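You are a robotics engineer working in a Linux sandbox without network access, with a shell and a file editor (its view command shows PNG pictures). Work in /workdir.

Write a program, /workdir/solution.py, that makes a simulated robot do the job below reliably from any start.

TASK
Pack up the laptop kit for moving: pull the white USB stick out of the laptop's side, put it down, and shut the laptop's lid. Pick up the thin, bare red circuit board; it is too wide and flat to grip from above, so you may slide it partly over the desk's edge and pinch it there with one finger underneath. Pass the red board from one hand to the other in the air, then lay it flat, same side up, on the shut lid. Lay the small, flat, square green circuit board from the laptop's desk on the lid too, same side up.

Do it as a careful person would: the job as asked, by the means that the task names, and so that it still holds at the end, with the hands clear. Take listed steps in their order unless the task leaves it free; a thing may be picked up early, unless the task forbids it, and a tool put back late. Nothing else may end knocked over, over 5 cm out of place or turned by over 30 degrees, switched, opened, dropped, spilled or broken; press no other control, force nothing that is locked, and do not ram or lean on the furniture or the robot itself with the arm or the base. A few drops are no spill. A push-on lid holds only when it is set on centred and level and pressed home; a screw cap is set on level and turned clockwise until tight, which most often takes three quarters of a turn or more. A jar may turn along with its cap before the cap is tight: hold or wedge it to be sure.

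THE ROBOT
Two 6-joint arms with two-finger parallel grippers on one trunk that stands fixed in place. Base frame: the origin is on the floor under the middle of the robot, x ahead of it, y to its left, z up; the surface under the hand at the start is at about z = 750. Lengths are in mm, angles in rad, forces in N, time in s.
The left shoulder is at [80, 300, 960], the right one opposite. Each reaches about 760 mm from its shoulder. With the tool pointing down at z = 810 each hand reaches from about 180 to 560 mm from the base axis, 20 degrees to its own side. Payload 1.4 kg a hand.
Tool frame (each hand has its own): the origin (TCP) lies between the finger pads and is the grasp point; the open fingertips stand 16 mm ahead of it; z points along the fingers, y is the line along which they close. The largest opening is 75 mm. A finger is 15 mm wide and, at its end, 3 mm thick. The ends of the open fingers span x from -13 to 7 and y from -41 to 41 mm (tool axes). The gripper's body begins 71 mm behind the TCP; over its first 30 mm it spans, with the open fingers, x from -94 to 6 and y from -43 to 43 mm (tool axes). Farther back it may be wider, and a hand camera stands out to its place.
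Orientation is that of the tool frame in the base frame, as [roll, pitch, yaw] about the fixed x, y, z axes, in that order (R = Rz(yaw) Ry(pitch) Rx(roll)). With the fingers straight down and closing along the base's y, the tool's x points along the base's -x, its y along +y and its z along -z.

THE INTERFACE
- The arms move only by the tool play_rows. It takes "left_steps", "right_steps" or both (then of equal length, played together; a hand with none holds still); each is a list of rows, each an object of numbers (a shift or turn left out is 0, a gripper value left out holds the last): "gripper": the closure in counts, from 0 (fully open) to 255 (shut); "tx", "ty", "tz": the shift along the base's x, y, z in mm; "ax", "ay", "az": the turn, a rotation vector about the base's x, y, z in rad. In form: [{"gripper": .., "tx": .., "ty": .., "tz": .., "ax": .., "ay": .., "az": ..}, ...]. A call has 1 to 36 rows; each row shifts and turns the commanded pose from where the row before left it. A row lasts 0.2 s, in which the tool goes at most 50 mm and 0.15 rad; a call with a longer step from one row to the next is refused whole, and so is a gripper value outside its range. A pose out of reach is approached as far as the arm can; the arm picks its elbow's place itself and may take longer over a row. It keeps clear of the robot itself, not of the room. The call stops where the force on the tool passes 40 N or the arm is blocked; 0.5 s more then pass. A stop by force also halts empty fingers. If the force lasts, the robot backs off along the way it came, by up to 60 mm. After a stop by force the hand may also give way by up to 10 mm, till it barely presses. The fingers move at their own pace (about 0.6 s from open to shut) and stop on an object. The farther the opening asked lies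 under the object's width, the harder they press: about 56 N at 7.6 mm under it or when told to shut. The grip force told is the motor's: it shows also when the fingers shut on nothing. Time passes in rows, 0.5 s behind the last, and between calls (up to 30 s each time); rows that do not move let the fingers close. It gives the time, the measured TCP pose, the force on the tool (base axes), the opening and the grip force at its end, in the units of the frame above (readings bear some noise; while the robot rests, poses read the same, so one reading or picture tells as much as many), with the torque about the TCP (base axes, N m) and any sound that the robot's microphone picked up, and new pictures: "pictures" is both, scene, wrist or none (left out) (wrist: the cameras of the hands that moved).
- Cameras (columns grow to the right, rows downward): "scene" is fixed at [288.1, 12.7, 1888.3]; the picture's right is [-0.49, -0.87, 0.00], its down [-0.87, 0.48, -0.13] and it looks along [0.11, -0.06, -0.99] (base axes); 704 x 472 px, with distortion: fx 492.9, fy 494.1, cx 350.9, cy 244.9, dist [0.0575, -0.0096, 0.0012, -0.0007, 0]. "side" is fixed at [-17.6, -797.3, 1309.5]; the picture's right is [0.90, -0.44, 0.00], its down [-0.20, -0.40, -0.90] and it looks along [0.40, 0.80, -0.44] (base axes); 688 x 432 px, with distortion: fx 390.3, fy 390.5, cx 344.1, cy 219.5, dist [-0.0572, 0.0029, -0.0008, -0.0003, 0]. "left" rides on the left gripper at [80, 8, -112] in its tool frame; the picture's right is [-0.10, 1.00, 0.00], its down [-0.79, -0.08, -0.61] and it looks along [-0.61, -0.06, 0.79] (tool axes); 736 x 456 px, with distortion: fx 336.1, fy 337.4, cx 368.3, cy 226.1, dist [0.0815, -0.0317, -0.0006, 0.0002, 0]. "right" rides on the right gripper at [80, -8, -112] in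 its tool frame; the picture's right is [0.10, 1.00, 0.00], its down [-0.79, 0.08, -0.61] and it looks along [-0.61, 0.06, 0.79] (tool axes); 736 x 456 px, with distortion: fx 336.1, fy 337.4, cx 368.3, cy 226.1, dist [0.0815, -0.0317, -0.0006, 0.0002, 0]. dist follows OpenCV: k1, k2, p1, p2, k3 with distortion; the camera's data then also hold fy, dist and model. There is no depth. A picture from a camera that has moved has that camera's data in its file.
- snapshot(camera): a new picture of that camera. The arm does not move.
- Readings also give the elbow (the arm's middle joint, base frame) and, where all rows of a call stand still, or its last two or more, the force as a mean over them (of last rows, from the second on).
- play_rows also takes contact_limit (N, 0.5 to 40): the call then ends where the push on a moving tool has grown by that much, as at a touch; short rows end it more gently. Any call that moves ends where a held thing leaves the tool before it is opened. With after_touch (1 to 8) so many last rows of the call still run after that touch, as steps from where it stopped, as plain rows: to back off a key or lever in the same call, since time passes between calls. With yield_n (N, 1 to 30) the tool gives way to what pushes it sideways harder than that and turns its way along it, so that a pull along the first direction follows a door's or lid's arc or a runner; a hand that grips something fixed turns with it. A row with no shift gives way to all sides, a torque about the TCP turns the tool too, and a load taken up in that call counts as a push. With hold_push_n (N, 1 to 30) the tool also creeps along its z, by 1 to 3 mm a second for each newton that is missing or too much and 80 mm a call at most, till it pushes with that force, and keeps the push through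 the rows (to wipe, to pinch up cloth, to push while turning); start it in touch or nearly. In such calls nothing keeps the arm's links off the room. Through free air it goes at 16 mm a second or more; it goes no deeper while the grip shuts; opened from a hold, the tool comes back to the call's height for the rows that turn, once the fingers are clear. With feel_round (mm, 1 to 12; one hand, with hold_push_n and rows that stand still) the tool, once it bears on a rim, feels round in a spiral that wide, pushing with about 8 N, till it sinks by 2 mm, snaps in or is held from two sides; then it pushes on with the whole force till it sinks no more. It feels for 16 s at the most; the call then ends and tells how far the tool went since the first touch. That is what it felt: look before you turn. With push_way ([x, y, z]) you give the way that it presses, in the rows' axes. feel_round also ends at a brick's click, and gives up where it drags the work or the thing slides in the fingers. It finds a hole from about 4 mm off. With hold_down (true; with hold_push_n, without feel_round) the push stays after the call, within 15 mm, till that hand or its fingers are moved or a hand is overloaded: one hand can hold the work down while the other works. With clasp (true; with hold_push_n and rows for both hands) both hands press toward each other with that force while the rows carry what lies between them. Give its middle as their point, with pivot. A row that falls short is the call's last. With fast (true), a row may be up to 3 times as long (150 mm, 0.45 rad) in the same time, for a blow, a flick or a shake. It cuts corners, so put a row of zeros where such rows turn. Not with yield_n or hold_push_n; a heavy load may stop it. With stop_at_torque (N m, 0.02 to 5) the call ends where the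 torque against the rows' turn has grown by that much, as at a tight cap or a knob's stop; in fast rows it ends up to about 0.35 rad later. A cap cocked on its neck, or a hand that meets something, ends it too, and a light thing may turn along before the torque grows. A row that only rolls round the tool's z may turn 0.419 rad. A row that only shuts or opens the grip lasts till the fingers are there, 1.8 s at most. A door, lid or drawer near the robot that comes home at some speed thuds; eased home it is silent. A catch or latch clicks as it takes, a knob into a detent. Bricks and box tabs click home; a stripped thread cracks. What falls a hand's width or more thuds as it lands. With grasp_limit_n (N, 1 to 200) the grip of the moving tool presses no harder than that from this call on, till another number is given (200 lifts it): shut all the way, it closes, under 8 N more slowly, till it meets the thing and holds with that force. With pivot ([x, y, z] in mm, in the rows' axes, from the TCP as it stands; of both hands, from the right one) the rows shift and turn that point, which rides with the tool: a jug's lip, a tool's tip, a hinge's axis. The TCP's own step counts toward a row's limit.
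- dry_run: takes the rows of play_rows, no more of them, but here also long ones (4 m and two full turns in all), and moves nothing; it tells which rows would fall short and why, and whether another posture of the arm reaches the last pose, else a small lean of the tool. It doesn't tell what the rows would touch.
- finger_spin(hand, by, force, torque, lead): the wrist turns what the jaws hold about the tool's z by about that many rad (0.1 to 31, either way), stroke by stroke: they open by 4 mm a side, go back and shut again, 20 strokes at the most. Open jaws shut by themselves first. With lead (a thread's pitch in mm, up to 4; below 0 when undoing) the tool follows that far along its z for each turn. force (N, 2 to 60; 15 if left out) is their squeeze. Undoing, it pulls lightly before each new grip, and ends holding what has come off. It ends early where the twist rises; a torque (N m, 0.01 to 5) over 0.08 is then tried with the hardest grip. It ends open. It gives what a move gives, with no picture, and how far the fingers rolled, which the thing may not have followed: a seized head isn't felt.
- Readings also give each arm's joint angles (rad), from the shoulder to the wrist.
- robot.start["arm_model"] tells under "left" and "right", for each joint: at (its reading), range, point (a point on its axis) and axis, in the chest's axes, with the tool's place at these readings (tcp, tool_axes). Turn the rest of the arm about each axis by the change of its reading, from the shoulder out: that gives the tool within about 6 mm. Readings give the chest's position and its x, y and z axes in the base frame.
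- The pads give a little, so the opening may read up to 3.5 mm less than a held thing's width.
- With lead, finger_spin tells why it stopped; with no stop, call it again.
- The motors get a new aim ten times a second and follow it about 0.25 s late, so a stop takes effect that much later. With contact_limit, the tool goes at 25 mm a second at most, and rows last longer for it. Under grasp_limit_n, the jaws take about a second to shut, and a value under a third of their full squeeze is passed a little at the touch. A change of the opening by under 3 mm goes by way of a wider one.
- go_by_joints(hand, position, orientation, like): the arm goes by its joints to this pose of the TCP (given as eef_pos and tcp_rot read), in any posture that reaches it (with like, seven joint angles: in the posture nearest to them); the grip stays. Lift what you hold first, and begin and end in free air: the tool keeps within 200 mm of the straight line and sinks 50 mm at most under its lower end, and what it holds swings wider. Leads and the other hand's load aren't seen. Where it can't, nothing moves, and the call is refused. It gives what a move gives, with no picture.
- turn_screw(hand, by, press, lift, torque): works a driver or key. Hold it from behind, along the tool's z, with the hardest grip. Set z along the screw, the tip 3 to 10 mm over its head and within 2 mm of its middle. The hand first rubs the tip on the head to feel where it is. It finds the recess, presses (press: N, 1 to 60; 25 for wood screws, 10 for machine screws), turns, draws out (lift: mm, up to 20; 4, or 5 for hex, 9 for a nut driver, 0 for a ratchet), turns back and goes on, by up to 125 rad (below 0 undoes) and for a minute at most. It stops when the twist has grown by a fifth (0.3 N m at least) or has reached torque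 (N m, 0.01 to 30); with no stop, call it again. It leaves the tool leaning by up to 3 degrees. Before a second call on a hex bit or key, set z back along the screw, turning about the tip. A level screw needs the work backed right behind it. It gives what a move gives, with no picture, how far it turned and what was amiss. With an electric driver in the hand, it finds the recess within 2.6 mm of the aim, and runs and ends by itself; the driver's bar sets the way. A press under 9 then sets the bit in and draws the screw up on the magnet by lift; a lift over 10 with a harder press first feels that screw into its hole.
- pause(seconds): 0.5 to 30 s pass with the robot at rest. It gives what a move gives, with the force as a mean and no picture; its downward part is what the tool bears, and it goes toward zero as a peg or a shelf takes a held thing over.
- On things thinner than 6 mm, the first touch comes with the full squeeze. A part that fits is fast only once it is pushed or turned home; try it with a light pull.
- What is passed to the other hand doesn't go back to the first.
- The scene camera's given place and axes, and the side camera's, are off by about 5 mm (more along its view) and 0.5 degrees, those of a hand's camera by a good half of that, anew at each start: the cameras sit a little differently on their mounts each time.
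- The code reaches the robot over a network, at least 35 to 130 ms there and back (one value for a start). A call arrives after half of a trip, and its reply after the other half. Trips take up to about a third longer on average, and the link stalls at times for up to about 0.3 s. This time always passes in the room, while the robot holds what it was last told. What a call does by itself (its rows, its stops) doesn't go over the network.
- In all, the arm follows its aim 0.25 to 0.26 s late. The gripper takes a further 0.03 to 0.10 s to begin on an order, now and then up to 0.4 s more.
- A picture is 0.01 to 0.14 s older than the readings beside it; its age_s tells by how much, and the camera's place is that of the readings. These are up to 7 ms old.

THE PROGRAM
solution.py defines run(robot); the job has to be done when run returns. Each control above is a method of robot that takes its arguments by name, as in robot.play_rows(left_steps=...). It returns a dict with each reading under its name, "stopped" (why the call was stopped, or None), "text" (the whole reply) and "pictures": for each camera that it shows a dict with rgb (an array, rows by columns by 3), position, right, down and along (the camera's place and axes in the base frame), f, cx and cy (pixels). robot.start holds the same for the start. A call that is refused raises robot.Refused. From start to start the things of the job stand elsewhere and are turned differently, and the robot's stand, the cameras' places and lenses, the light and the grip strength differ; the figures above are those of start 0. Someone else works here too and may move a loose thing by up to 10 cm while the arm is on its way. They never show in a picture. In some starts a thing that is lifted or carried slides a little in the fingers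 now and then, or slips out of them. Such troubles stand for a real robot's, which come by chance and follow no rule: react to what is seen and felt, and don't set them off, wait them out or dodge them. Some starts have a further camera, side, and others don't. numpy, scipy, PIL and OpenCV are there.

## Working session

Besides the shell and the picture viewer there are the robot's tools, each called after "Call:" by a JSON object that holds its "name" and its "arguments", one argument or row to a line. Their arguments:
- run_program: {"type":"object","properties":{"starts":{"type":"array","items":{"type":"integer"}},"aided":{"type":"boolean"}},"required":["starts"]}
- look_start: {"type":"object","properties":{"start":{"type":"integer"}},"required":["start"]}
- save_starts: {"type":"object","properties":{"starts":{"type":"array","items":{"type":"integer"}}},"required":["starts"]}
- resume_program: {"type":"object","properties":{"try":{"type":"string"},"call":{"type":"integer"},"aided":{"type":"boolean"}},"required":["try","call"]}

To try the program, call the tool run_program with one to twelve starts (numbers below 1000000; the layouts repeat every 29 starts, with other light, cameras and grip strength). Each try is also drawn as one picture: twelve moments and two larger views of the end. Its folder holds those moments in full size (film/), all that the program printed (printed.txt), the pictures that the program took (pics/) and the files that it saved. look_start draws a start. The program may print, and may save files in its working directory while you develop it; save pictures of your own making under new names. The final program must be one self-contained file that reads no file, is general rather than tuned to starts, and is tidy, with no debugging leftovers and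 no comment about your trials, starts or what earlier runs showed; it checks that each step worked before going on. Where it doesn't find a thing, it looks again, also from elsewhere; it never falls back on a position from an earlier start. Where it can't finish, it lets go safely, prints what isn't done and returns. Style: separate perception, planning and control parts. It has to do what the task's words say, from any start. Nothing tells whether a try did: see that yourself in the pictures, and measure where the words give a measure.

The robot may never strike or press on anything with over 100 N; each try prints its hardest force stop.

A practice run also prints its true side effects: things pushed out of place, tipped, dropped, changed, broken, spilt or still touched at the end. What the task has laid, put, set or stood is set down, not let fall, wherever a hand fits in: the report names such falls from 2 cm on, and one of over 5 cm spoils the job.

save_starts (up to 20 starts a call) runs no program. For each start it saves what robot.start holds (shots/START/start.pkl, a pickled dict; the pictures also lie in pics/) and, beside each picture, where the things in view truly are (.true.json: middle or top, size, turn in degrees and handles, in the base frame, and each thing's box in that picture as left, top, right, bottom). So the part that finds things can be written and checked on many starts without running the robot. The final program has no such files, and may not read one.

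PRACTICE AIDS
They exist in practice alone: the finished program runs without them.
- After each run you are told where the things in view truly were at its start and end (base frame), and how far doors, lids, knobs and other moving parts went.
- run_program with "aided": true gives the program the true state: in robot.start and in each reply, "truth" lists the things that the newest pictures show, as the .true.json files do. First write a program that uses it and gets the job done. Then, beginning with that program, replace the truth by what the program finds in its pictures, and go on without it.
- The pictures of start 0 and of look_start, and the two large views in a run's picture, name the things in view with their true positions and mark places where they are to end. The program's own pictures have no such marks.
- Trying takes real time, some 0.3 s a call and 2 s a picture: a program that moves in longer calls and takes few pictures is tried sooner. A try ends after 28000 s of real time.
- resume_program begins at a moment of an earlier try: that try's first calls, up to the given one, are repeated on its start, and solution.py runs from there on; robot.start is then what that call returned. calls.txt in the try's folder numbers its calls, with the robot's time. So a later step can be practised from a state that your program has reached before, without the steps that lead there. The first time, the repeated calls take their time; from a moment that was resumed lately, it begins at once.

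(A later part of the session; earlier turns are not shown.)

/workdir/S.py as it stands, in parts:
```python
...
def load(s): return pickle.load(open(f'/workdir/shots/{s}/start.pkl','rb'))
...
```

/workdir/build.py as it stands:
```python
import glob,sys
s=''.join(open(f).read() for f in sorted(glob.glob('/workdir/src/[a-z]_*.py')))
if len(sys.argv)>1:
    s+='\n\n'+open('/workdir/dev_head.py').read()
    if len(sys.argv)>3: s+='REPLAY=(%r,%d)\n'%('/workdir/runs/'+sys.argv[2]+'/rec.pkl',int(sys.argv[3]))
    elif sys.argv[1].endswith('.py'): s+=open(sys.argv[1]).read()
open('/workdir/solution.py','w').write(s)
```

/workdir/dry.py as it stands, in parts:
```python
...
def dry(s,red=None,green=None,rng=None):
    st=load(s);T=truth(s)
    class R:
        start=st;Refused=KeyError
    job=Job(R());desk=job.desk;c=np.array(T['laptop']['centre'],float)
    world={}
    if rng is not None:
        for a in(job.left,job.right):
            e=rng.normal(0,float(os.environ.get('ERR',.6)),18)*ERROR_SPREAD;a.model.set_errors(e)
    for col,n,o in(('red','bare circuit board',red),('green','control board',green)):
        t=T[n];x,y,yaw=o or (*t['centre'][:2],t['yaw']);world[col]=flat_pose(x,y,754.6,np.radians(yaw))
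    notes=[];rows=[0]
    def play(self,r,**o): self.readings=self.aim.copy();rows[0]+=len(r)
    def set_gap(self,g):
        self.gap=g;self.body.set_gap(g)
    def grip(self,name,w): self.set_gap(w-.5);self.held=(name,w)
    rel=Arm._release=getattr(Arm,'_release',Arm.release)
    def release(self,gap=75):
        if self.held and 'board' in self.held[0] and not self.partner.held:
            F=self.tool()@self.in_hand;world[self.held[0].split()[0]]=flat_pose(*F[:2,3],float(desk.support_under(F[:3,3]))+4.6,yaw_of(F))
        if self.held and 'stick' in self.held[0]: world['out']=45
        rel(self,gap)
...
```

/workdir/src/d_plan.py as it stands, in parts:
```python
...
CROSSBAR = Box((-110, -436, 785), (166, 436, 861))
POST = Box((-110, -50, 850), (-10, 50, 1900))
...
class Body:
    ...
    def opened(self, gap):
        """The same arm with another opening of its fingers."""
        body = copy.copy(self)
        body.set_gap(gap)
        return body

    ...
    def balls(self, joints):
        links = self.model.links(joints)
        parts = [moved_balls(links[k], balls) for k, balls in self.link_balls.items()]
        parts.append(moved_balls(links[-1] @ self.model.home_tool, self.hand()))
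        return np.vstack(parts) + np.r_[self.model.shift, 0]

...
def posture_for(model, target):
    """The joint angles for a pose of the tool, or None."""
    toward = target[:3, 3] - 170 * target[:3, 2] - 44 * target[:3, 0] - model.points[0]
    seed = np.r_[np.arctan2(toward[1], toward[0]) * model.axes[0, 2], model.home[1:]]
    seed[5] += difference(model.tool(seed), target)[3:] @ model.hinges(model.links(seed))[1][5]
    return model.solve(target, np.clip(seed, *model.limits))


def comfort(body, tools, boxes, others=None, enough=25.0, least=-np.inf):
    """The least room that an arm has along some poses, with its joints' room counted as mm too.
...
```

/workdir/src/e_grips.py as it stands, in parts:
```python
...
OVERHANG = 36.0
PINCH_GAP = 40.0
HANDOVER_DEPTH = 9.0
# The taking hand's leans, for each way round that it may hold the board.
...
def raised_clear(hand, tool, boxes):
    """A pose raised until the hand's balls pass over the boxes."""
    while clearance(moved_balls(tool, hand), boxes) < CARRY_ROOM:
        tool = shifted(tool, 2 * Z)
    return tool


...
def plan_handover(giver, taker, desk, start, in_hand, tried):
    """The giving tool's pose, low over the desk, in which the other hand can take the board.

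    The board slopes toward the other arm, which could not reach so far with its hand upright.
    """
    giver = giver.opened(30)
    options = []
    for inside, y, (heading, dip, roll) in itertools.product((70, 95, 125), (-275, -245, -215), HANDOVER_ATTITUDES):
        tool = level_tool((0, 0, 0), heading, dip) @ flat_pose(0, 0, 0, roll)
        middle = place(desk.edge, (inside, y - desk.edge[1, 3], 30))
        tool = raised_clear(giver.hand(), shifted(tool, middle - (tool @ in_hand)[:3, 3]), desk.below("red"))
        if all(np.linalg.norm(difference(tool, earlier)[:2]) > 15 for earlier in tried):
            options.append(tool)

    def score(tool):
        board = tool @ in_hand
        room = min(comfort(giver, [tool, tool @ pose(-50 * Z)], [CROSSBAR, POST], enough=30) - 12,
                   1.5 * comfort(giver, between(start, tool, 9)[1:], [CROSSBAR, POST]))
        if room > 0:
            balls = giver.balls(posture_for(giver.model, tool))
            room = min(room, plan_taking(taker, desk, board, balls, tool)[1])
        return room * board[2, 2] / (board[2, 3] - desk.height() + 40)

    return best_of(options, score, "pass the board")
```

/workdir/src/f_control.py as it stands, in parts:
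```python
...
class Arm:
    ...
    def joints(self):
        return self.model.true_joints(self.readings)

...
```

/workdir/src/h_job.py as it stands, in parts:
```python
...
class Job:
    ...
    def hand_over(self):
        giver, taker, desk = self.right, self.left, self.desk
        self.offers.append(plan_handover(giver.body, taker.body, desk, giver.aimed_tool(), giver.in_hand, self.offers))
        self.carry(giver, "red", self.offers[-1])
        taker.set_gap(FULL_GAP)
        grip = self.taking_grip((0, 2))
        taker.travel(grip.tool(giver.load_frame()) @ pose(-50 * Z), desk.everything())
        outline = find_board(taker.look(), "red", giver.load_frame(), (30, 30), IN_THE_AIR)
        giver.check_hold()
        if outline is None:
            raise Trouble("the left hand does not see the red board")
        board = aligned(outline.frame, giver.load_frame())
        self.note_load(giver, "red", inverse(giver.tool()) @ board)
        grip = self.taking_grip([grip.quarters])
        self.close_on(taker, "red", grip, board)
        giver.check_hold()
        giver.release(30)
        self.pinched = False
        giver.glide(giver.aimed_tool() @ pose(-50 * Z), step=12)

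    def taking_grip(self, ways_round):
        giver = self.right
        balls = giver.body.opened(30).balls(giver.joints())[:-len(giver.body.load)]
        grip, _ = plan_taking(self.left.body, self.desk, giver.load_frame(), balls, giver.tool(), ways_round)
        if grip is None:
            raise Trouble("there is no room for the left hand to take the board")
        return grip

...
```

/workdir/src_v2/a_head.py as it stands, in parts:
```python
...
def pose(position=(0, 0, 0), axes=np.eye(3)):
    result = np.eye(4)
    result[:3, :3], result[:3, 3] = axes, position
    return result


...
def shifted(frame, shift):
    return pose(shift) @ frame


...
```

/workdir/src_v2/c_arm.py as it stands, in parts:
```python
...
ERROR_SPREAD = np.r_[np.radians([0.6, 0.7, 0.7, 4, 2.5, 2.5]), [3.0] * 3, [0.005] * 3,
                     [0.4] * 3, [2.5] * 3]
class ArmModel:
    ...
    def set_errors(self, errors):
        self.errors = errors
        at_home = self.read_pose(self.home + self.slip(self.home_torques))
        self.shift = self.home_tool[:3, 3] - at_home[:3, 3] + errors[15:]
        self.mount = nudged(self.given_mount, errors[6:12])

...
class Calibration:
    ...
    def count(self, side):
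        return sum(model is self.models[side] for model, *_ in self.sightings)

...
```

```bash
cd /workdir && export OMP_NUM_THREADS=1 && python3 build.py && cat S.py && diff src/e_grips.py src_v2/e_grips.py; python3 dry.py 0 6 17
```

```text
import glob,pickle,json
for _f in sorted(glob.glob('/workdir/src/[a-z]_*.py')): exec(compile(open(_f).read(),_f,'exec'))
def load(s): return pickle.load(open(f'/workdir/shots/{s}/start.pkl','rb'))
from lib import truth,loadpic
from mont import mont
np.set_printoptions(precision=2,suppress=True,linewidth=170)
exec(open('/workdir/dev_head.py').read().split('def log')[0]);np.set_printoptions(precision=2)
def draw(v,F,size,im=None,col=(0,255,255)):
    im=v.rgb[:,:,::-1].astype(np.uint8).copy() if im is None else im
    C=place(F,corners(size))
    for a,b in zip(C,np.roll(C,1,0)):
        for p in v.project(np.linspace(a,b,25)): cv2.circle(im,tuple(int(round(x)) for x in p),1,col,-1)
    return im
70,74d69
<     def is_hemmed_in(self, colour):
<         """Whether a board beside the laptop may be touching or leaning on something."""
<         board = self.boards[colour]
<         return self.inside_lid(board[:3, 3]) < 0 and clearance(board_balls(colour, board), self.around(colour, board)) < 15
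< 
253c248
<         self.over_desk = shifted(self.around, 48 * Z + 70 * desk.edge[:3, 0])
---
>         self.over_desk = shifted(self.around, 48 * Z + 60 * desk.edge[:3, 0])
313,331d307
< def plan_pull(body, desk, colour):
<     """The poses between which the shut fingertips draw a board from where it lies to a bare place."""
<     start, size = desk.boards[colour][:3, 3], BOARD_SIZES[colour]
<     spots = desk.bare_points[desk.bare_room > np.hypot(*size) / 2 - 5]
<     options = []
<     for spot in spots[np.argsort(np.linalg.norm(spots - start, axis=1))][:480:24]:
<         way = (spot - start) * [1, 1, 0]
<         for yaw in (0, 0.8, -0.8, 1.6, -1.6):
<             end = desk.on_desk(*spot[:2]) @ flat_pose(0, 0, FINGERTIP[2], yaw) @ pose(axes=DOWN)
<             end = shifted(end, size[1] / 4 * unit(way))
<             options.append((shifted(end, -way), end))
< 
<     def score(line):
<         room = comfort(body.opened(0), between(*line, 6), desk.tall_things() + desk.laptop(), enough=15)
<         return room / (np.linalg.norm(difference(*line)) + 100)
< 
<     return best_of(options, score, f"pull the {colour} board clear")
< 
< 
345c321
< def plan_handover(giver, taker, desk, start, in_hand, tried):
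---
> def plan_handover(giver, taker, desk, pinch):
350a327
>     hand = np.vstack([giver.hand(), board_balls("red", pinch.in_hand)])
355,357c332
<         tool = raised_clear(giver.hand(), shifted(tool, middle - (tool @ in_hand)[:3, 3]), desk.below("red"))
<         if all(np.linalg.norm(difference(tool, earlier)[:2]) > 15 for earlier in tried):
<             options.append(tool)
---
>         options.append(raised_clear(hand, shifted(tool, middle - (tool @ pinch.in_hand)[:3, 3]), desk.below("red")))
360,362c335,337
<         board = tool @ in_hand
<         room = min(comfort(giver, [tool, tool @ pose(-50 * Z)], [CROSSBAR, POST], enough=30) - 12,
<                    1.5 * comfort(giver, between(start, tool, 9)[1:], [CROSSBAR, POST]))
---
>         board = tool @ pinch.in_hand
>         way = between(pinch.over_desk, tool, 4)[1:]
>         room = comfort(giver, way + [tool @ pose(-50 * Z)], [CROSSBAR, POST], enough=30) - 12
0 None None ok 12s 904 shut lid 12/0; pinch red 18/12; slide red 17/0; take green 15/1; lay green 20/4; pinch red 18/12; pass 0.025/48; take [ 390. -215.  794.] q0; take [ 390. -215.  794.] q0; lay red 20/8; take green 15/1; lay green 20/28 {'read': (28, 'pinch_red'), 'bar': (28, 'pinch_red'), 'joint': (3, 'close_on'), 'arm': (22, 'carry')}
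6 None None ok 12s 910 shut lid 12/0; pinch red 19/71; slide red 17/1; pinch red 19/11; pass 0.027/18; take [ 310. -275.  788.] q2; take [ 310. -275.  788.] q2; lay red 15/4; take green 15/1; lay green 20/12 {'read': (13, 'close_on'), 'bar': (15, 'close_on'), 'joint': (0, 'close_on'), 'arm': (19, 'carry')}
17 None None ok 10s 817 shut lid 12/0; pinch red 19/71; slide red 18/0; pinch red 19/11; pass 0.027/18; take [ 310. -275.  788.] q2; take [ 310. -275.  788.] q2; lay red 15/4; take green 15/0; lay green 20/8 {'read': (13, 'close_on'), 'bar': (15, 'close_on'), 'joint': (0, 'close_on'), 'arm': (19, 'carry')}
```

```bash
cd /workdir && ls runs | tail -50; grep -h "best_of pass\|best_of pinch" runs/020_*/log.txt | head -40; cat L.sh
```

```text
015_start3
015_start4
015_start7
015_start9
016_start9
017_start12
017_start13
017_start15
017_start16
017_start17
017_start21
017_start25
017_start9
018_start60
018_start72
018_start77
018_start78
018_start79
018_start80
018_start82
018_start84
018_start85
018_start86
019_start200
019_start201
019_start202
019_start203
019_start204
019_start205
019_start206
019_start207
019_start208
019_start209
020_start1001
020_start1002
020_start1003
020_start1004
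020_start1005
020_start1006
020_start1007
020_start1008
020_start1009
020_start1010
020_start1011
020_start1012
021_start1009
022_start1009
023_start1009
024_start1009
025_start1009
    best_of pinch the red board 19.1 n 75 k 41
    best_of pinch the red board 19.1 n 15 k 11
    best_of pass the board 0.1 n 54 k 40
    best_of pinch the red board 19.1 n 75 k 41
    best_of pinch the red board 19.1 n 15 k 11
    best_of pass the board 0.1 n 54 k 19
    best_of pinch the red board 19.1 n 75 k 41
    best_of pinch the red board 19.1 n 15 k 11
    best_of pass the board 0.1 n 54 k 43
    best_of pinch the red board 19.1 n 75 k 41
    best_of pinch the red board 19.8 n 15 k 8
    best_of pass the board 0.1 n 54 k 19
    best_of pinch the red board 11.9 n 75 k 12
    best_of pinch the red board 11.8 n 15 k 12
    best_of pass the board 0.2 n 54 k 12
    best_of pinch the red board 15.7 n 75 k 27
    best_of pinch the red board 15.5 n 15 k 12
    best_of pass the board 0.2 n 54 k 12
    best_of pinch the red board 19.1 n 75 k 41
    best_of pinch the red board 19.1 n 15 k 11
    best_of pass the board 0.1 n 54 k 19
    best_of pinch the red board 19.1 n 75 k 10
    best_of pinch the red board 19.1 n 15 k 10
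    best_of pass the board 0.2 n 54 k 12
    best_of pinch the red board 19.1 n 75 k 41
    best_of pinch the red board 20.0 n 15 k 8
    best_of pass the board 0.1 n 54 k 18
    best_of pinch the red board 19.1 n 75 k 41
    best_of pinch the red board 19.1 n 75 k 41
    best_of pinch the red board 19.1 n 15 k 11
    best_of pass the board 0.1 n 54 k 19
    best_of pinch the red board 19.1 n 75 k 41
    best_of pinch the red board 19.1 n 15 k 11
    best_of pass the board 0.1 n 54 k 19
    best_of pinch the red board 18.1 n 75 k 27
    best_of pinch the red board 18.1 n 15 k 12
    best_of pass the board 0.2 n 54 k 12
#!/bin/bash
# short log of a try
grep -v "tour_keyboard\|truth laptop lid\|/settle \|set_gap tool.*gap 7[45]" runs/$1/log.txt | sed 's/_run_code\///; s/  */ /g' | cut -c1-${2:-170}
```

```bash
cd /workdir && export OMP_NUM_THREADS=1 && python3 - <<'E'
import re
def sub(f,a,b):
    s=open(f).read(); assert s.count(a)==1,(f,a,s.count(a)); open(f,'w').write(s.replace(a,b))
sub('src/d_plan.py','''        """The same arm with another opening of its fingers."""
        body = copy.copy(self)
        body.set_gap(gap)
''','''        """The same arm, empty, with another opening of its fingers."""
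        body = copy.copy(self)
        body.load = np.zeros((0, 4))
        body.set_gap(gap)
''')
sub('src/e_grips.py','''    giver = giver.opened(30)
    options = []
''','''    opened, options = giver.opened(GIVING_GAP), []
    hand = np.vstack([opened.hand(), giver.load])
''')
sub('src/e_grips.py','raised_clear(giver.hand(), shifted(tool, middle','raised_clear(hand, shifted(tool, middle')
sub('src/e_grips.py','min(comfort(giver, [tool, tool @ pose(-50 * Z)], [CROSSBAR, POST], enough=30) - 12,','min(comfort(opened, [tool, tool @ pose(-50 * Z)], [CROSSBAR, POST], enough=30) - 12,')
sub('src/e_grips.py','balls = giver.balls(posture_for(giver.model, tool))','balls = opened.balls(posture_for(giver.model, tool))')
sub('src/e_grips.py','PINCH_GAP = 40.0\n','PINCH_GAP, GIVING_GAP = 40.0, 30.0\n')
sub('src/h_job.py','giver.body.opened(30).balls(giver.joints())[:-len(giver.body.load)]','giver.body.opened(GIVING_GAP).balls(giver.joints())')
sub('src/h_job.py','giver.release(30)','giver.release(GIVING_GAP)')
E
(python3 dry.py 0 6 17 23 1 2 > /tmp/d1.txt &  python3 dry.py 3 4 5 7 8 9 > /tmp/d2.txt; wait); cat /tmp/d1.txt /tmp/d2.txt
```

```text
0 None None ok 13s 903 shut lid 12/0; pinch red 18/12; slide red 17/0; take green 15/1; lay green 20/4; pinch red 18/12; pass 0.19/12; take [ 335. -215.  794.] q0; take [ 335. -215.  794.] q0; lay red 20/8; take green 15/1; lay green 20/28 {'read': (27, 'ease_to'), 'bar': (28, 'ease_to'), 'joint': (8, 'let_go'), 'arm': (22, 'carry')}
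6 None None ok 12s 880 shut lid 12/0; pinch red 19/71; slide red 17/1; pinch red 19/11; pass 0.16/30; take [ 310. -215.  808.] q0; take [ 310. -215.  808.] q0; lay red 20/0; take green 15/1; lay green 20/12 {'read': (11, 'carry'), 'bar': (13, 'carry'), 'joint': (9, 'carry'), 'arm': (18, 'carry')}
17 None None ok 12s 786 shut lid 12/0; pinch red 19/71; slide red 18/0; pinch red 19/11; pass 0.16/30; take [ 310. -215.  808.] q0; take [ 310. -215.  808.] q0; lay red 20/0; take green 15/0; lay green 20/8 {'read': (11, 'carry'), 'bar': (13, 'carry'), 'joint': (11, 'carry'), 'arm': (18, 'carry')}
23 None None ok 11s 866 shut lid 12/0; pinch red 19/71; slide red 17/0; take green 15/0; lay green 20/0; pinch red 19/11; pass 0.16/30; take [ 310. -215.  808.] q0; take [ 310. -215.  808.] q0; lay red 20/0; take green 15/0; lay green 20/8 {'read': (11, 'carry'), 'bar': (13, 'carry'), 'joint': (11, 'carry'), 'arm': (18, 'carry')}
1 None None ok 12s 808 shut lid 12/0; pinch red 18/12; slide red 18/1; take green 15/1; lay green 20/4; pinch red 18/12; pass 0.19/12; take [ 335. -215.  794.] q0; take [ 335. -215.  794.] q0; lay red 20/8; take green 15/1; lay green 20/28 {'read': (27, 'ease_to'), 'bar': (28, 'ease_to'), 'joint': (8, 'carry'), 'arm': (22, 'carry')}
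2 None None ok 11s 754 shut lid 12/0; pinch red 18/12; slide red 18/0; pinch red 18/12; pass 0.16/12; take [ 335. -215.  808.] q0; take [ 335. -215.  808.] q0; lay red 19/9; take green 15/2; lay green 20/30 {'read': (28, 'pinch_red'), 'bar': (28, 'pinch_red'), 'joint': (7, 'close_on'), 'arm': (22, 'carry')}
3 None None ok 13s 937 shut lid 12/0; pinch red 18/12; slide red 17/0; take green 15/0; lay green 20/0; pinch red 18/12; pass 0.19/12; take [ 335. -215.  794.] q0; take [ 335. -215.  794.] q0; lay red 19/1; take green 15/0; lay green 19/31 {'read': (28, 'pinch_red'), 'bar': (28, 'pinch_red'), 'joint': (7, 'carry'), 'arm': (22, 'carry')}
4 None None ok 12s 814 shut lid 12/0; pinch red 17/12; slide red 18/1; take green 15/0; lay green 20/0; pinch red 17/12; pass 0.19/12; take [ 335. -215.  794.] q0; take [ 335. -215.  794.] q0; lay red 19/1; take green 15/0; lay green 19/31 {'read': (28, 'pinch_red'), 'bar': (28, 'pinch_red'), 'joint': (8, 'carry'), 'arm': (22, 'carry')}
5 None None ok 11s 757 shut lid 12/0; pinch red 17/12; slide red 18/1; pinch red 17/12; pass 0.19/12; take [ 335. -215.  794.] q0; take [ 335. -215.  794.] q0; lay red 20/8; take green 15/9; lay green 20/4 {'read': (27, 'ease_to'), 'bar': (28, 'ease_to'), 'joint': (9, 'carry'), 'arm': (22, 'carry')}
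7 None None ok 13s 803 shut lid 12/0; pinch red 18/12; slide red 18/0; take green 15/1; lay green 20/4; pinch red 18/12; pass 0.16/12; take [ 335. -215.  808.] q0; take [ 335. -215.  808.] q0; lay red 19/9; take green 15/1; lay green 20/12 {'read': (28, 'pinch_red'), 'bar': (28, 'pinch_red'), 'joint': (7, 'carry'), 'arm': (22, 'carry')}
8 None None ok 13s 821 shut lid 12/0; pinch red 18/12; slide red 18/1; take green 15/0; lay green 19/7; pinch red 18/12; pass 0.19/12; take [ 335. -215.  794.] q0; take [ 335. -215.  794.] q0; lay red 19/1; take green 15/0; lay green 19/31 {'read': (28, 'pinch_red'), 'bar': (28, 'pinch_red'), 'joint': (8, 'carry'), 'arm': (22, 'carry')}
9 None None ok 13s 892 shut lid 12/0; pinch red 17/12; slide red 18/0; take green 15/0; lay green 20/0; pinch red 17/12; pass 0.19/12; take [ 335. -215.  794.] q0; take [ 335. -215.  794.] q0; lay red 19/1; take green 15/0; lay green 19/31 {'read': (28, 'pinch_red'), 'bar': (28, 'pinch_red'), 'joint': (8, 'carry'), 'arm': (22, 'carry')}
```

```bash
cd /workdir && export OMP_NUM_THREADS=1 && python3 - <<'E'
import pickle,numpy as np
e=pickle.load(open('errors.pkl','rb')); print(type(e),np.shape(e)); print(np.array(e)[:2].round(3))
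E
python3 build.py dev
```

```text
<class 'numpy.ndarray'> (68, 18)
[[-3.000e-03 -1.500e-02  6.000e-03 -3.700e-02  1.400e-02 -5.900e-02
   1.438e+00  1.653e+00  6.090e-01  2.000e-03 -9.000e-03  1.000e-03
  -1.850e-01  3.300e-02 -7.100e-02 -9.300e-02  3.890e-01  2.160e-01]
 [-3.000e-03 -6.000e-03 -1.000e-03  2.000e-03  1.300e-02 -8.000e-03
  -4.522e+00  1.596e+00  1.628e+00  8.000e-03 -1.000e-03 -2.000e-03
  -2.210e-01 -8.000e-03  4.500e-02 -3.800e-01 -7.560e-01 -3.810e-01]]
```

Call:
{"name": "run_program", "arguments": {
  "starts": [1009,1013,1014,1015]
}}

```text
start 1009: the program ran to its end; ended at 314 s after 165 calls; force stops 0; side effects: none; picture: runs/026_start1009/film.png
truly, at the start (base frame, mm): white usb stick middle [436.0, 249.0, 761.0], turned 3.0 degrees; laptop lid middle [611.0, 48.0, 890.0], turned to 109.0 degrees (shut 0.0, open 109.0); bare circuit board middle [348.0, -338.0, 753.0], turned 90.0 degrees; laptop middle [444.0, 27.0, 761.0], turned 3.0 degrees; control board middle [255.0, -290.0, 755.0], turned 92.0 degrees; mouse receiver middle [398.0, 228.0, 761.0], turned 3.0 degrees; programmer lead middle [490.0, -266.0, 753.0]; phone lead middle [333.0, 391.0, 758.0]; laptop charging plug middle [521.0, 234.0, 761.0], turned 3.0 degrees; upload key middle [524.0, 201.0, 773.0], slid to -0.0 (shut 0.0, open 1.0); mouse middle [540.0, -385.0, 769.0], turned 0.0 degrees; phone lead plug middle [499.0, 475.0, 843.0], turned -28.0 degrees; phone charger middle [499.0, 475.0, 806.0], turned -28.0 degrees; phone lead connector middle [575.0, 298.0, 753.0], turned -59.0 degrees; plain power strip middle [542.0, 451.0, 764.0], turned -28.0 degrees; chip programmer middle [585.0, -226.0, 756.0], turned -24.0 degrees
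truly, at the end (base frame, mm): white usb stick middle [434.0, 289.0, 754.0], turned 4.0 degrees; laptop lid middle [445.0, 38.0, 779.0], turned to -0.0 degrees (shut 0.0, open 109.0); bare circuit board middle [426.0, 92.0, 785.0], turned -177.0 degrees; laptop middle [444.0, 27.0, 761.0], turned 3.0 degrees; control board middle [428.0, -20.0, 787.0], turned -177.0 degrees; phone lead middle [333.0, 391.0, 758.0]; mouse receiver middle [398.0, 228.0, 761.0], turned 3.0 degrees; programmer lead middle [490.0, -266.0, 753.0]; phone charger middle [499.0, 475.0, 806.0], turned -28.0 degrees; laptop charging plug middle [521.0, 234.0, 761.0], turned 3.0 degrees; mouse middle [540.0, -385.0, 769.0], turned 0.0 degrees; mouse wheel middle [571.0, -385.0, 773.0], turned to 0.0 degrees (shut 0.0, open 360.0); plain power strip middle [542.0, 451.0, 764.0], turned -28.0 degrees; phone lead connector middle [575.0, 298.0, 753.0], turned -59.0 degrees; chip programmer middle [585.0, -226.0, 756.0], turned -24.0 degrees; laptop charging lead middle [621.0, 336.0, 770.0]
truly, parts that move: laptop lid turns from 0 (shut) to 109 (open) degrees: 109 at the start, -0 to 109.1 on the way, -0 at the end; upload key slides from 0 (shut) to 1 (open) mm: -0 at the start, -0 to -0 on the way, -0 at the end; laptop power key slides from 0 (shut) to 1 (open) mm: -0 at the start, -0 to -0 on the way, -0 at the end; mouse wheel turns from 0 (shut) to 360 (open) degrees: 0 at the start, 0 to 0 on the way, 0 at the end
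Trouble: the green board is not where it should be.
The laptop kit is packed.

start 1013: the program ran to its end; ended at 315 s after 162 calls; force stops 0; side effects: none; picture: runs/026_start1013/film.png
truly, at the start (base frame, mm): white usb stick middle [486.0, 199.0, 761.0], turned 3.0 degrees; laptop lid middle [661.0, -2.0, 890.0], turned to 109.0 degrees (shut 0.0, open 109.0); bare circuit board middle [375.0, -383.0, 753.0], turned 96.0 degrees; laptop middle [494.0, -23.0, 761.0], turned 3.0 degrees; control board middle [289.0, -450.0, 755.0], turned 71.0 degrees; phone lead middle [383.0, 341.0, 758.0]; mouse receiver middle [448.0, 178.0, 761.0], turned 3.0 degrees; programmer lead middle [540.0, -316.0, 753.0]; phone charger middle [549.0, 425.0, 806.0], turned -28.0 degrees; laptop charging plug middle [571.0, 184.0, 761.0], turned 3.0 degrees; plain power strip middle [592.0, 401.0, 764.0], turned -28.0 degrees; mouse middle [590.0, -435.0, 769.0], turned 0.0 degrees; phone lead connector middle [625.0, 248.0, 753.0], turned -59.0 degrees; chip programmer middle [635.0, -276.0, 756.0], turned -24.0 degrees; laptop mains plug middle [669.0, 364.0, 803.0], turned -28.0 degrees; laptop charging lead middle [671.0, 286.0, 770.0]
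truly, at the end (base frame, mm): white usb stick middle [481.0, 239.0, 754.0], turned 4.0 degrees; laptop lid middle [495.0, -12.0, 779.0], turned to -0.0 degrees (shut 0.0, open 109.0); bare circuit board middle [442.0, 40.0, 785.0], turned -132.0 degrees; laptop middle [494.0, -23.0, 761.0], turned 3.0 degrees; control board middle [453.0, -114.0, 787.0], turned 4.0 degrees; phone lead middle [383.0, 341.0, 758.0]; mouse receiver middle [448.0, 178.0, 761.0], turned 3.0 degrees; programmer lead middle [540.0, -316.0, 753.0]; phone charger middle [549.0, 425.0, 806.0], turned -28.0 degrees; plain power strip middle [592.0, 401.0, 764.0], turned -28.0 degrees; mouse middle [590.0, -435.0, 769.0], turned 0.0 degrees; laptop charging plug middle [571.0, 184.0, 761.0], turned 3.0 degrees; current sensor middle [255.0, 611.0, 754.0], turned 25.0 degrees; red load wire middle [293.0, 645.0, 785.0]; chip programmer middle [635.0, -276.0, 756.0], turned -24.0 degrees; phone lead connector middle [625.0, 248.0, 753.0], turned -59.0 degrees
truly, parts that move: laptop lid turns from 0 (shut) to 109 (open) degrees: 109 at the start, -0 to 109.1 on the way, -0 at the end; laptop power key slides from 0 (shut) to 1 (open) mm: -0 at the start, -0 to -0 on the way, -0 at the end; upload key slides from 0 (shut) to 1 (open) mm: -0 at the start, -0 to -0 on the way, -0 at the end
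The laptop kit is packed.

start 1014: the program ran to its end; ended at 289 s after 147 calls; force stops 0; side effects: none; picture: runs/026_start1014/film.png
truly, at the start (base frame, mm): white usb stick middle [486.0, 199.0, 761.0], turned 3.0 degrees; laptop lid middle [661.0, -2.0, 890.0], turned to 109.0 degrees (shut 0.0, open 109.0); bare circuit board middle [320.0, -332.0, 753.0], turned -70.0 degrees; laptop middle [494.0, -23.0, 761.0], turned 3.0 degrees; control board middle [413.0, -443.0, 755.0], turned 33.0 degrees; phone lead middle [383.0, 341.0, 758.0]; mouse receiver middle [448.0, 178.0, 761.0], turned 3.0 degrees; programmer lead middle [540.0, -316.0, 753.0]; phone charger middle [549.0, 425.0, 806.0], turned -28.0 degrees; laptop charging plug middle [571.0, 184.0, 761.0], turned 3.0 degrees; plain power strip middle [592.0, 401.0, 764.0], turned -28.0 degrees; upload key middle [574.0, 151.0, 773.0], slid to -0.0 (shut 0.0, open 1.0); mouse middle [590.0, -435.0, 769.0], turned 0.0 degrees; laptop power key middle [593.0, -164.0, 773.0], slid to -0.0 (shut 0.0, open 1.0); phone lead connector middle [625.0, 248.0, 753.0], turned -59.0 degrees; chip programmer middle [635.0, -276.0, 756.0], turned -24.0 degrees
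truly, at the end (base frame, mm): white usb stick middle [482.0, 238.0, 754.0], turned 4.0 degrees; laptop lid middle [495.0, -12.0, 779.0], turned to -0.0 degrees (shut 0.0, open 109.0); bare circuit board middle [445.0, 40.0, 785.0], turned 48.0 degrees; laptop middle [494.0, -23.0, 761.0], turned 3.0 degrees; control board middle [454.0, -117.0, 787.0], turned 3.0 degrees; phone lead middle [383.0, 341.0, 758.0]; mouse receiver middle [448.0, 178.0, 761.0], turned 3.0 degrees; phone lead plug middle [549.0, 425.0, 843.0], turned -28.0 degrees; programmer lead middle [540.0, -316.0, 753.0]; phone charger middle [549.0, 425.0, 806.0], turned -28.0 degrees; plain power strip middle [592.0, 401.0, 764.0], turned -28.0 degrees; laptop charging plug middle [571.0, 184.0, 761.0], turned 3.0 degrees; mouse middle [590.0, -435.0, 769.0], turned 0.0 degrees; red load wire middle [293.0, 645.0, 785.0]; phone lead connector middle [625.0, 248.0, 753.0], turned -59.0 degrees; chip programmer middle [635.0, -276.0, 756.0], turned -24.0 degrees
truly, parts that move: laptop lid turns from 0 (shut) to 109 (open) degrees: 109 at the start, -0 to 109.1 on the way, -0 at the end; upload key slides from 0 (shut) to 1 (open) mm: -0 at the start, -0 to -0 on the way, -0 at the end; laptop power key slides from 0 (shut) to 1 (open) mm: -0 at the start, -0 to -0 on the way, -0 at the end
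The laptop kit is packed.

start 1015: the program ran to its end; ended at 333 s after 182 calls; force stops 0; side effects: none; picture: runs/026_start1015/film.png
truly, at the start (base frame, mm): white usb stick middle [486.0, 249.0, 761.0], turned 3.0 degrees; laptop lid middle [661.0, 48.0, 890.0], turned to 109.0 degrees (shut 0.0, open 109.0); bare circuit board middle [373.0, -271.0, 753.0], turned -64.0 degrees; laptop middle [494.0, 27.0, 761.0], turned 3.0 degrees; control board middle [359.0, -404.0, 755.0], turned 150.0 degrees; mouse receiver middle [448.0, 228.0, 761.0], turned 3.0 degrees; phone lead middle [383.0, 391.0, 758.0]; programmer lead middle [540.0, -266.0, 753.0]; laptop charging plug middle [571.0, 234.0, 761.0], turned 3.0 degrees; upload key middle [574.0, 201.0, 773.0], slid to -0.0 (shut 0.0, open 1.0); phone lead plug middle [549.0, 475.0, 843.0], turned -28.0 degrees; mouse middle [590.0, -385.0, 769.0], turned 0.0 degrees; phone charger middle [549.0, 475.0, 806.0], turned -28.0 degrees; phone lead connector middle [625.0, 298.0, 753.0], turned -59.0 degrees; mouse wheel middle [621.0, -385.0, 773.0], turned to 0.0 degrees (shut 0.0, open 360.0); plain power strip middle [592.0, 451.0, 764.0], turned -28.0 degrees
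truly, at the end (base frame, mm): white usb stick middle [485.0, 290.0, 754.0], turned 4.0 degrees; laptop lid middle [495.0, 38.0, 779.0], turned to -0.0 degrees (shut 0.0, open 109.0); bare circuit board middle [440.0, 90.0, 785.0], turned 3.0 degrees; laptop middle [494.0, 27.0, 761.0], turned 3.0 degrees; control board middle [456.0, -68.0, 787.0], turned -177.0 degrees; phone lead middle [383.0, 391.0, 758.0]; mouse receiver middle [448.0, 228.0, 761.0], turned 3.0 degrees; programmer lead middle [540.0, -266.0, 753.0]; phone lead plug middle [549.0, 475.0, 843.0], turned -28.0 degrees; phone charger middle [549.0, 475.0, 806.0], turned -28.0 degrees; laptop charging plug middle [571.0, 234.0, 761.0], turned 3.0 degrees; mouse middle [590.0, -385.0, 769.0], turned 0.0 degrees; plain power strip middle [592.0, 451.0, 764.0], turned -28.0 degrees; phone lead connector middle [625.0, 298.0, 753.0], turned -59.0 degrees; chip programmer middle [635.0, -226.0, 756.0], turned -24.0 degrees; laptop charging lead middle [671.0, 336.0, 770.0]
truly, parts that move: laptop lid turns from 0 (shut) to 109 (open) degrees: 109 at the start, -0 to 109.1 on the way, -0 at the end; upload key slides from 0 (shut) to 1 (open) mm: -0 at the start, -0 to -0 on the way, -0 at the end; mouse wheel turns from 0 (shut) to 360 (open) degrees: 0 at the start, 0 to 0 on the way, 0 at the end; laptop power key slides from 0 (shut) to 1 (open) mm: -0 at the start, -0 to -0 on the way, -0 at the end
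Trouble: the red board is not where it should be.
The laptop kit is packed.
```

```bash
cd /workdir && export OMP_NUM_THREADS=1 && python3 - <<'E'
s=open('dry.py').read()
s=s.replace("""            e=rng.normal(0,float(os.environ.get('ERR',.6)),18)*ERROR_SPREAD;a.model.set_errors(e)""","""            e=rng.normal(0,float(os.environ.get('ERR',.6)),18)*ERROR_SPREAD
            if os.environ.get('REAL'):
                E=pickle.load(open('/workdir/errors.pkl','rb'));e=rng.normal(0,1,18)*np.sqrt((E**2).mean(0))*float(os.environ['REAL'])
            a.model.set_errors(e)""")
open('dry.py','w').write(s)
E
mkdir -p /tmp/snap && rm -rf /tmp/snap/* 
(REAL=1.1 ALL=1 nohup python3 mc.py 300 360 > /tmp/mcA.txt 2>&1 &) ; sleep 3; python3 build.py x8.py
```

```text
(no output)
```

Call:
{"name": "run_program", "arguments": {
  "starts": [201,202,206,205],
  "aided": true
}}

```text
start 201: the program ran to its end; ended at 616 s after 363 calls; force stops 0; side effects: none; picture: runs/027_start201/film.png
truly, at the start (base frame, mm): white usb stick middle [486.0, 199.0, 761.0], turned 3.0 degrees; laptop lid middle [661.0, -2.0, 890.0], turned to 109.0 degrees (shut 0.0, open 109.0); bare circuit board middle [375.0, -383.0, 753.0], turned 96.0 degrees; laptop middle [494.0, -23.0, 761.0], turned 3.0 degrees; control board middle [289.0, -450.0, 755.0], turned 71.0 degrees; phone lead middle [383.0, 341.0, 758.0]; mouse receiver middle [448.0, 178.0, 761.0], turned 3.0 degrees; programmer lead middle [540.0, -316.0, 753.0]; phone lead plug middle [549.0, 425.0, 843.0], turned -28.0 degrees; phone charger middle [549.0, 425.0, 806.0], turned -28.0 degrees; laptop charging plug middle [571.0, 184.0, 761.0], turned 3.0 degrees; plain power strip middle [592.0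, 401.0, 764.0], turned -28.0 degrees; upload key middle [574.0, 151.0, 773.0], slid to -0.0 (shut 0.0, open 1.0); mouse middle [590.0, -435.0, 769.0], turned 0.0 degrees; laptop power key middle [593.0, -164.0, 773.0], slid to -0.0 (shut 0.0, open 1.0); phone lead connector middle [625.0, 248.0, 753.0], turned -59.0 degrees
truly, at the end (base frame, mm): white usb stick middle [481.0, 238.0, 754.0], turned 4.0 degrees; laptop lid middle [495.0, -12.0, 779.0], turned to -0.0 degrees (shut 0.0, open 109.0); bare circuit board middle [441.0, 83.0, 785.0], turned -177.0 degrees; laptop middle [494.0, -23.0, 761.0], turned 3.0 degrees; control board middle [451.0, -71.0, 787.0], turned -177.0 degrees; phone lead middle [383.0, 341.0, 758.0]; mouse receiver middle [448.0, 178.0, 761.0], turned 3.0 degrees; phone lead plug middle [549.0, 425.0, 843.0], turned -28.0 degrees; programmer lead middle [540.0, -316.0, 753.0]; phone charger middle [549.0, 425.0, 806.0], turned -28.0 degrees; plain power strip middle [592.0, 401.0, 764.0], turned -28.0 degrees; mouse middle [590.0, -435.0, 769.0], turned 0.0 degrees; laptop charging plug middle [571.0, 184.0, 761.0], turned 3.0 degrees; red load wire middle [293.0, 645.0, 785.0]; phone lead connector middle [625.0, 248.0, 753.0], turned -59.0 degrees; chip programmer middle [635.0, -276.0, 756.0], turned -24.0 degrees
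truly, parts that move: laptop lid turns from 0 (shut) to 109 (open) degrees: 109 at the start, -0 to 109.1 on the way, -0 at the end; upload key slides from 0 (shut) to 1 (open) mm: -0 at the start, -0 to -0 on the way, -0 at the end; laptop power key slides from 0 (shut) to 1 (open) mm: -0 at the start, -0 to -0 on the way, -0 at the end; mouse wheel turns from 0 (shut) to 360 (open) degrees: 0 at the start, 0 to 0 on the way, 0 at the end
Trouble: injected slip.
Trouble: the red board has moved.
Trouble: the right hand does not hold the red board.
Trouble: the right hand does not hold the red board.
The laptop kit is packed.

start 202: the program ran to its end; ended at 468 s after 239 calls; force stops 0; side effects: none; picture: runs/027_start202/film.png
truly, at the start (base frame, mm): white usb stick middle [486.0, 199.0, 761.0], turned 3.0 degrees; laptop lid middle [661.0, -2.0, 890.0], turned to 109.0 degrees (shut 0.0, open 109.0); bare circuit board middle [320.0, -332.0, 753.0], turned -70.0 degrees; laptop middle [494.0, -23.0, 761.0], turned 3.0 degrees; control board middle [413.0, -443.0, 755.0], turned 33.0 degrees; phone lead middle [383.0, 341.0, 758.0]; mouse receiver middle [448.0, 178.0, 761.0], turned 3.0 degrees; programmer lead middle [540.0, -316.0, 753.0]; phone lead plug middle [549.0, 425.0, 843.0], turned -28.0 degrees; phone charger middle [549.0, 425.0, 806.0], turned -28.0 degrees; laptop charging plug middle [571.0, 184.0, 761.0], turned 3.0 degrees; plain power strip middle [592.0, 401.0, 764.0], turned -28.0 degrees; upload key middle [574.0, 151.0, 773.0], slid to -0.0 (shut 0.0, open 1.0); mouse middle [590.0, -435.0, 769.0], turned 0.0 degrees; laptop power key middle [593.0, -164.0, 773.0], slid to -0.0 (shut 0.0, open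 1.0); phone lead connector middle [625.0, 248.0, 753.0], turned -59.0 degrees
truly, at the end (base frame, mm): white usb stick middle [483.0, 236.0, 754.0], turned 4.0 degrees; laptop lid middle [495.0, -12.0, 779.0], turned to -0.0 degrees (shut 0.0, open 109.0); bare circuit board middle [440.0, 40.0, 785.0], turned 48.0 degrees; laptop middle [494.0, -23.0, 761.0], turned 3.0 degrees; control board middle [451.0, -72.0, 787.0], turned 3.0 degrees; phone lead middle [383.0, 341.0, 758.0]; mouse receiver middle [448.0, 178.0, 761.0], turned 3.0 degrees; phone lead plug middle [549.0, 425.0, 843.0], turned -28.0 degrees; programmer lead middle [540.0, -316.0, 753.0]; phone charger middle [549.0, 425.0, 806.0], turned -28.0 degrees; plain power strip middle [592.0, 401.0, 764.0], turned -28.0 degrees; mouse middle [590.0, -435.0, 769.0], turned 0.0 degrees; laptop charging plug middle [571.0, 184.0, 761.0], turned 3.0 degrees; current sensor middle [255.0, 611.0, 754.0], turned 25.0 degrees; red load wire middle [293.0, 645.0, 785.0]; phone lead connector middle [625.0, 248.0, 753.0], turned -59.0 degrees
truly, parts that move: laptop lid turns from 0 (shut) to 109 (open) degrees: 109 at the start, -0 to 109.1 on the way, -0 at the end; upload key slides from 0 (shut) to 1 (open) mm: -0 at the start, -0 to -0 on the way, -0 at the end; laptop power key slides from 0 (shut) to 1 (open) mm: -0 at the start, -0 to -0 on the way, -0 at the end; mouse wheel turns from 0 (shut) to 360 (open) degrees: 0 at the start, 0 to 0 on the way, 0 at the end
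Trouble: injected slip.
Trouble: the red board is not where it should be.
The laptop kit is packed.

start 206: the program ran to its end; ended at 471 s after 267 calls; force stops 0; side effects: none; picture: runs/027_start206/film.png
truly, at the start (base frame, mm): white usb stick middle [486.0, 299.0, 761.0], turned 3.0 degrees; laptop lid middle [661.0, 98.0, 890.0], turned to 109.0 degrees (shut 0.0, open 109.0); bare circuit board middle [354.0, -196.0, 753.0], turned -69.0 degrees; laptop middle [494.0, 77.0, 761.0], turned 3.0 degrees; control board middle [310.0, -330.0, 755.0], turned 87.0 degrees; mouse receiver middle [448.0, 278.0, 761.0], turned 3.0 degrees; phone lead middle [383.0, 441.0, 758.0]; laptop charging plug middle [571.0, 284.0, 761.0], turned 3.0 degrees; programmer lead middle [540.0, -216.0, 753.0]; upload key middle [574.0, 251.0, 773.0], slid to -0.0 (shut 0.0, open 1.0); mouse middle [590.0, -335.0, 769.0], turned 0.0 degrees; mouse wheel middle [621.0, -335.0, 773.0], turned to 0.0 degrees (shut 0.0, open 360.0); phone lead connector middle [625.0, 348.0, 753.0], turned -59.0 degrees; phone lead plug middle [549.0, 525.0, 843.0], turned -28.0 degrees; phone charger middle [549.0, 525.0, 806.0], turned -28.0 degrees; chip programmer middle [635.0, -176.0, 756.0], turned -24.0 degrees
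truly, at the end (base frame, mm): white usb stick middle [483.0, 339.0, 754.0], turned 4.0 degrees; laptop lid middle [495.0, 89.0, 779.0], turned to -0.0 degrees (shut 0.0, open 109.0); bare circuit board middle [443.0, 184.0, 785.0], turned 3.0 degrees; laptop middle [494.0, 78.0, 761.0], turned 3.0 degrees; control board middle [483.0, -15.0, 787.0], turned -177.0 degrees; phone lead middle [383.0, 441.0, 758.0]; mouse receiver middle [448.0, 279.0, 761.0], turned 3.0 degrees; programmer lead middle [540.0, -215.0, 753.0]; laptop charging plug middle [571.0, 285.0, 761.0], turned 3.0 degrees; mouse middle [590.0, -335.0, 769.0], turned 0.0 degrees; phone lead plug middle [549.0, 525.0, 843.0], turned -28.0 degrees; phone charger middle [549.0, 525.0, 806.0], turned -28.0 degrees; phone lead connector middle [625.0, 348.0, 753.0], turned -59.0 degrees; plain power strip middle [592.0, 501.0, 764.0], turned -28.0 degrees; chip programmer middle [635.0, -176.0, 756.0], turned -24.0 degrees; laptop charging lead middle [671.0, 386.0, 770.0]
truly, parts that move: laptop lid turns from 0 (shut) to 109 (open) degrees: 109 at the start, -0 to 109.1 on the way, -0 at the end; upload key slides from 0 (shut) to 1 (open) mm: -0 at the start, -0 to -0 on the way, -0 at the end; mouse wheel turns from 0 (shut) to 360 (open) degrees: 0 at the start, 0 to 0 on the way, 0 at the end; laptop power key slides from 0 (shut) to 1 (open) mm: -0 at the start, -0 to -0 on the way, -0 at the end
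Trouble: injected slip.
Trouble: the green board has moved.
Trouble: the right hand cannot reach its place.
The right hand stays where it is: the right hand cannot reach its place.
Trouble: there is no room to take the green board.
The laptop kit is packed.

start 205: the program ran to its end; ended at 472 s after 260 calls; force stops 0; side effects: none; picture: runs/027_start205/film.png
truly, at the start (base frame, mm): white usb stick middle [486.0, 199.0, 761.0], turned 3.0 degrees; laptop lid middle [661.0, -2.0, 890.0], turned to 109.0 degrees (shut 0.0, open 109.0); bare circuit board middle [326.0, -349.0, 753.0], turned 12.0 degrees; laptop middle [494.0, -23.0, 761.0], turned 3.0 degrees; control board middle [445.0, -436.0, 755.0], turned -12.0 degrees; phone lead middle [383.0, 341.0, 758.0]; mouse receiver middle [448.0, 178.0, 761.0], turned 3.0 degrees; programmer lead middle [540.0, -316.0, 753.0]; phone charger middle [549.0, 425.0, 806.0], turned -28.0 degrees; laptop charging plug middle [571.0, 184.0, 761.0], turned 3.0 degrees; plain power strip middle [592.0, 401.0, 764.0], turned -28.0 degrees; upload key middle [574.0, 151.0, 773.0], slid to -0.0 (shut 0.0, open 1.0); mouse middle [590.0, -435.0, 769.0], turned 0.0 degrees; laptop power key middle [593.0, -164.0, 773.0], slid to -0.0 (shut 0.0, open 1.0); phone lead connector middle [625.0, 248.0, 753.0], turned -59.0 degrees; chip programmer middle [635.0, -276.0, 756.0], turned -24.0 degrees
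truly, at the end (base frame, mm): white usb stick middle [481.0, 238.0, 754.0], turned 4.0 degrees; laptop lid middle [494.0, -12.0, 779.0], turned to -0.0 degrees (shut 0.0, open 109.0); bare circuit board middle [438.0, 82.0, 785.0], turned 3.0 degrees; laptop middle [493.0, -23.0, 761.0], turned 3.0 degrees; control board middle [446.0, -71.0, 787.0], turned 96.0 degrees; phone lead middle [383.0, 341.0, 758.0]; mouse receiver middle [448.0, 178.0, 761.0], turned 3.0 degrees; phone lead plug middle [549.0, 425.0, 843.0], turned -28.0 degrees; programmer lead middle [539.0, -315.0, 753.0]; phone charger middle [549.0, 425.0, 806.0], turned -28.0 degrees; plain power strip middle [592.0, 401.0, 764.0], turned -28.0 degrees; mouse middle [590.0, -435.0, 769.0], turned 0.0 degrees; laptop charging plug middle [571.0, 184.0, 761.0], turned 3.0 degrees; current sensor middle [255.0, 611.0, 754.0], turned 25.0 degrees; red load wire middle [293.0, 645.0, 785.0]; phone lead connector middle [625.0, 248.0, 753.0], turned -59.0 degrees
truly, parts that move: laptop lid turns from 0 (shut) to 109 (open) degrees: 109 at the start, -0 to 109.1 on the way, -0 at the end; upload key slides from 0 (shut) to 1 (open) mm: -0 at the start, -0 to -0 on the way, -0 at the end; laptop power key slides from 0 (shut) to 1 (open) mm: -0 at the start, -0 to -0 on the way, -0 at the end; mouse wheel turns from 0 (shut) to 360 (open) degrees: 0 at the start, 0 to 0 on the way, 0 at the end
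Trouble: the green board has moved.
Trouble: injected slip.
Trouble: the right hand does not hold the green board.
Trouble: the right hand does not hold the green board.
The laptop kit is packed.
```

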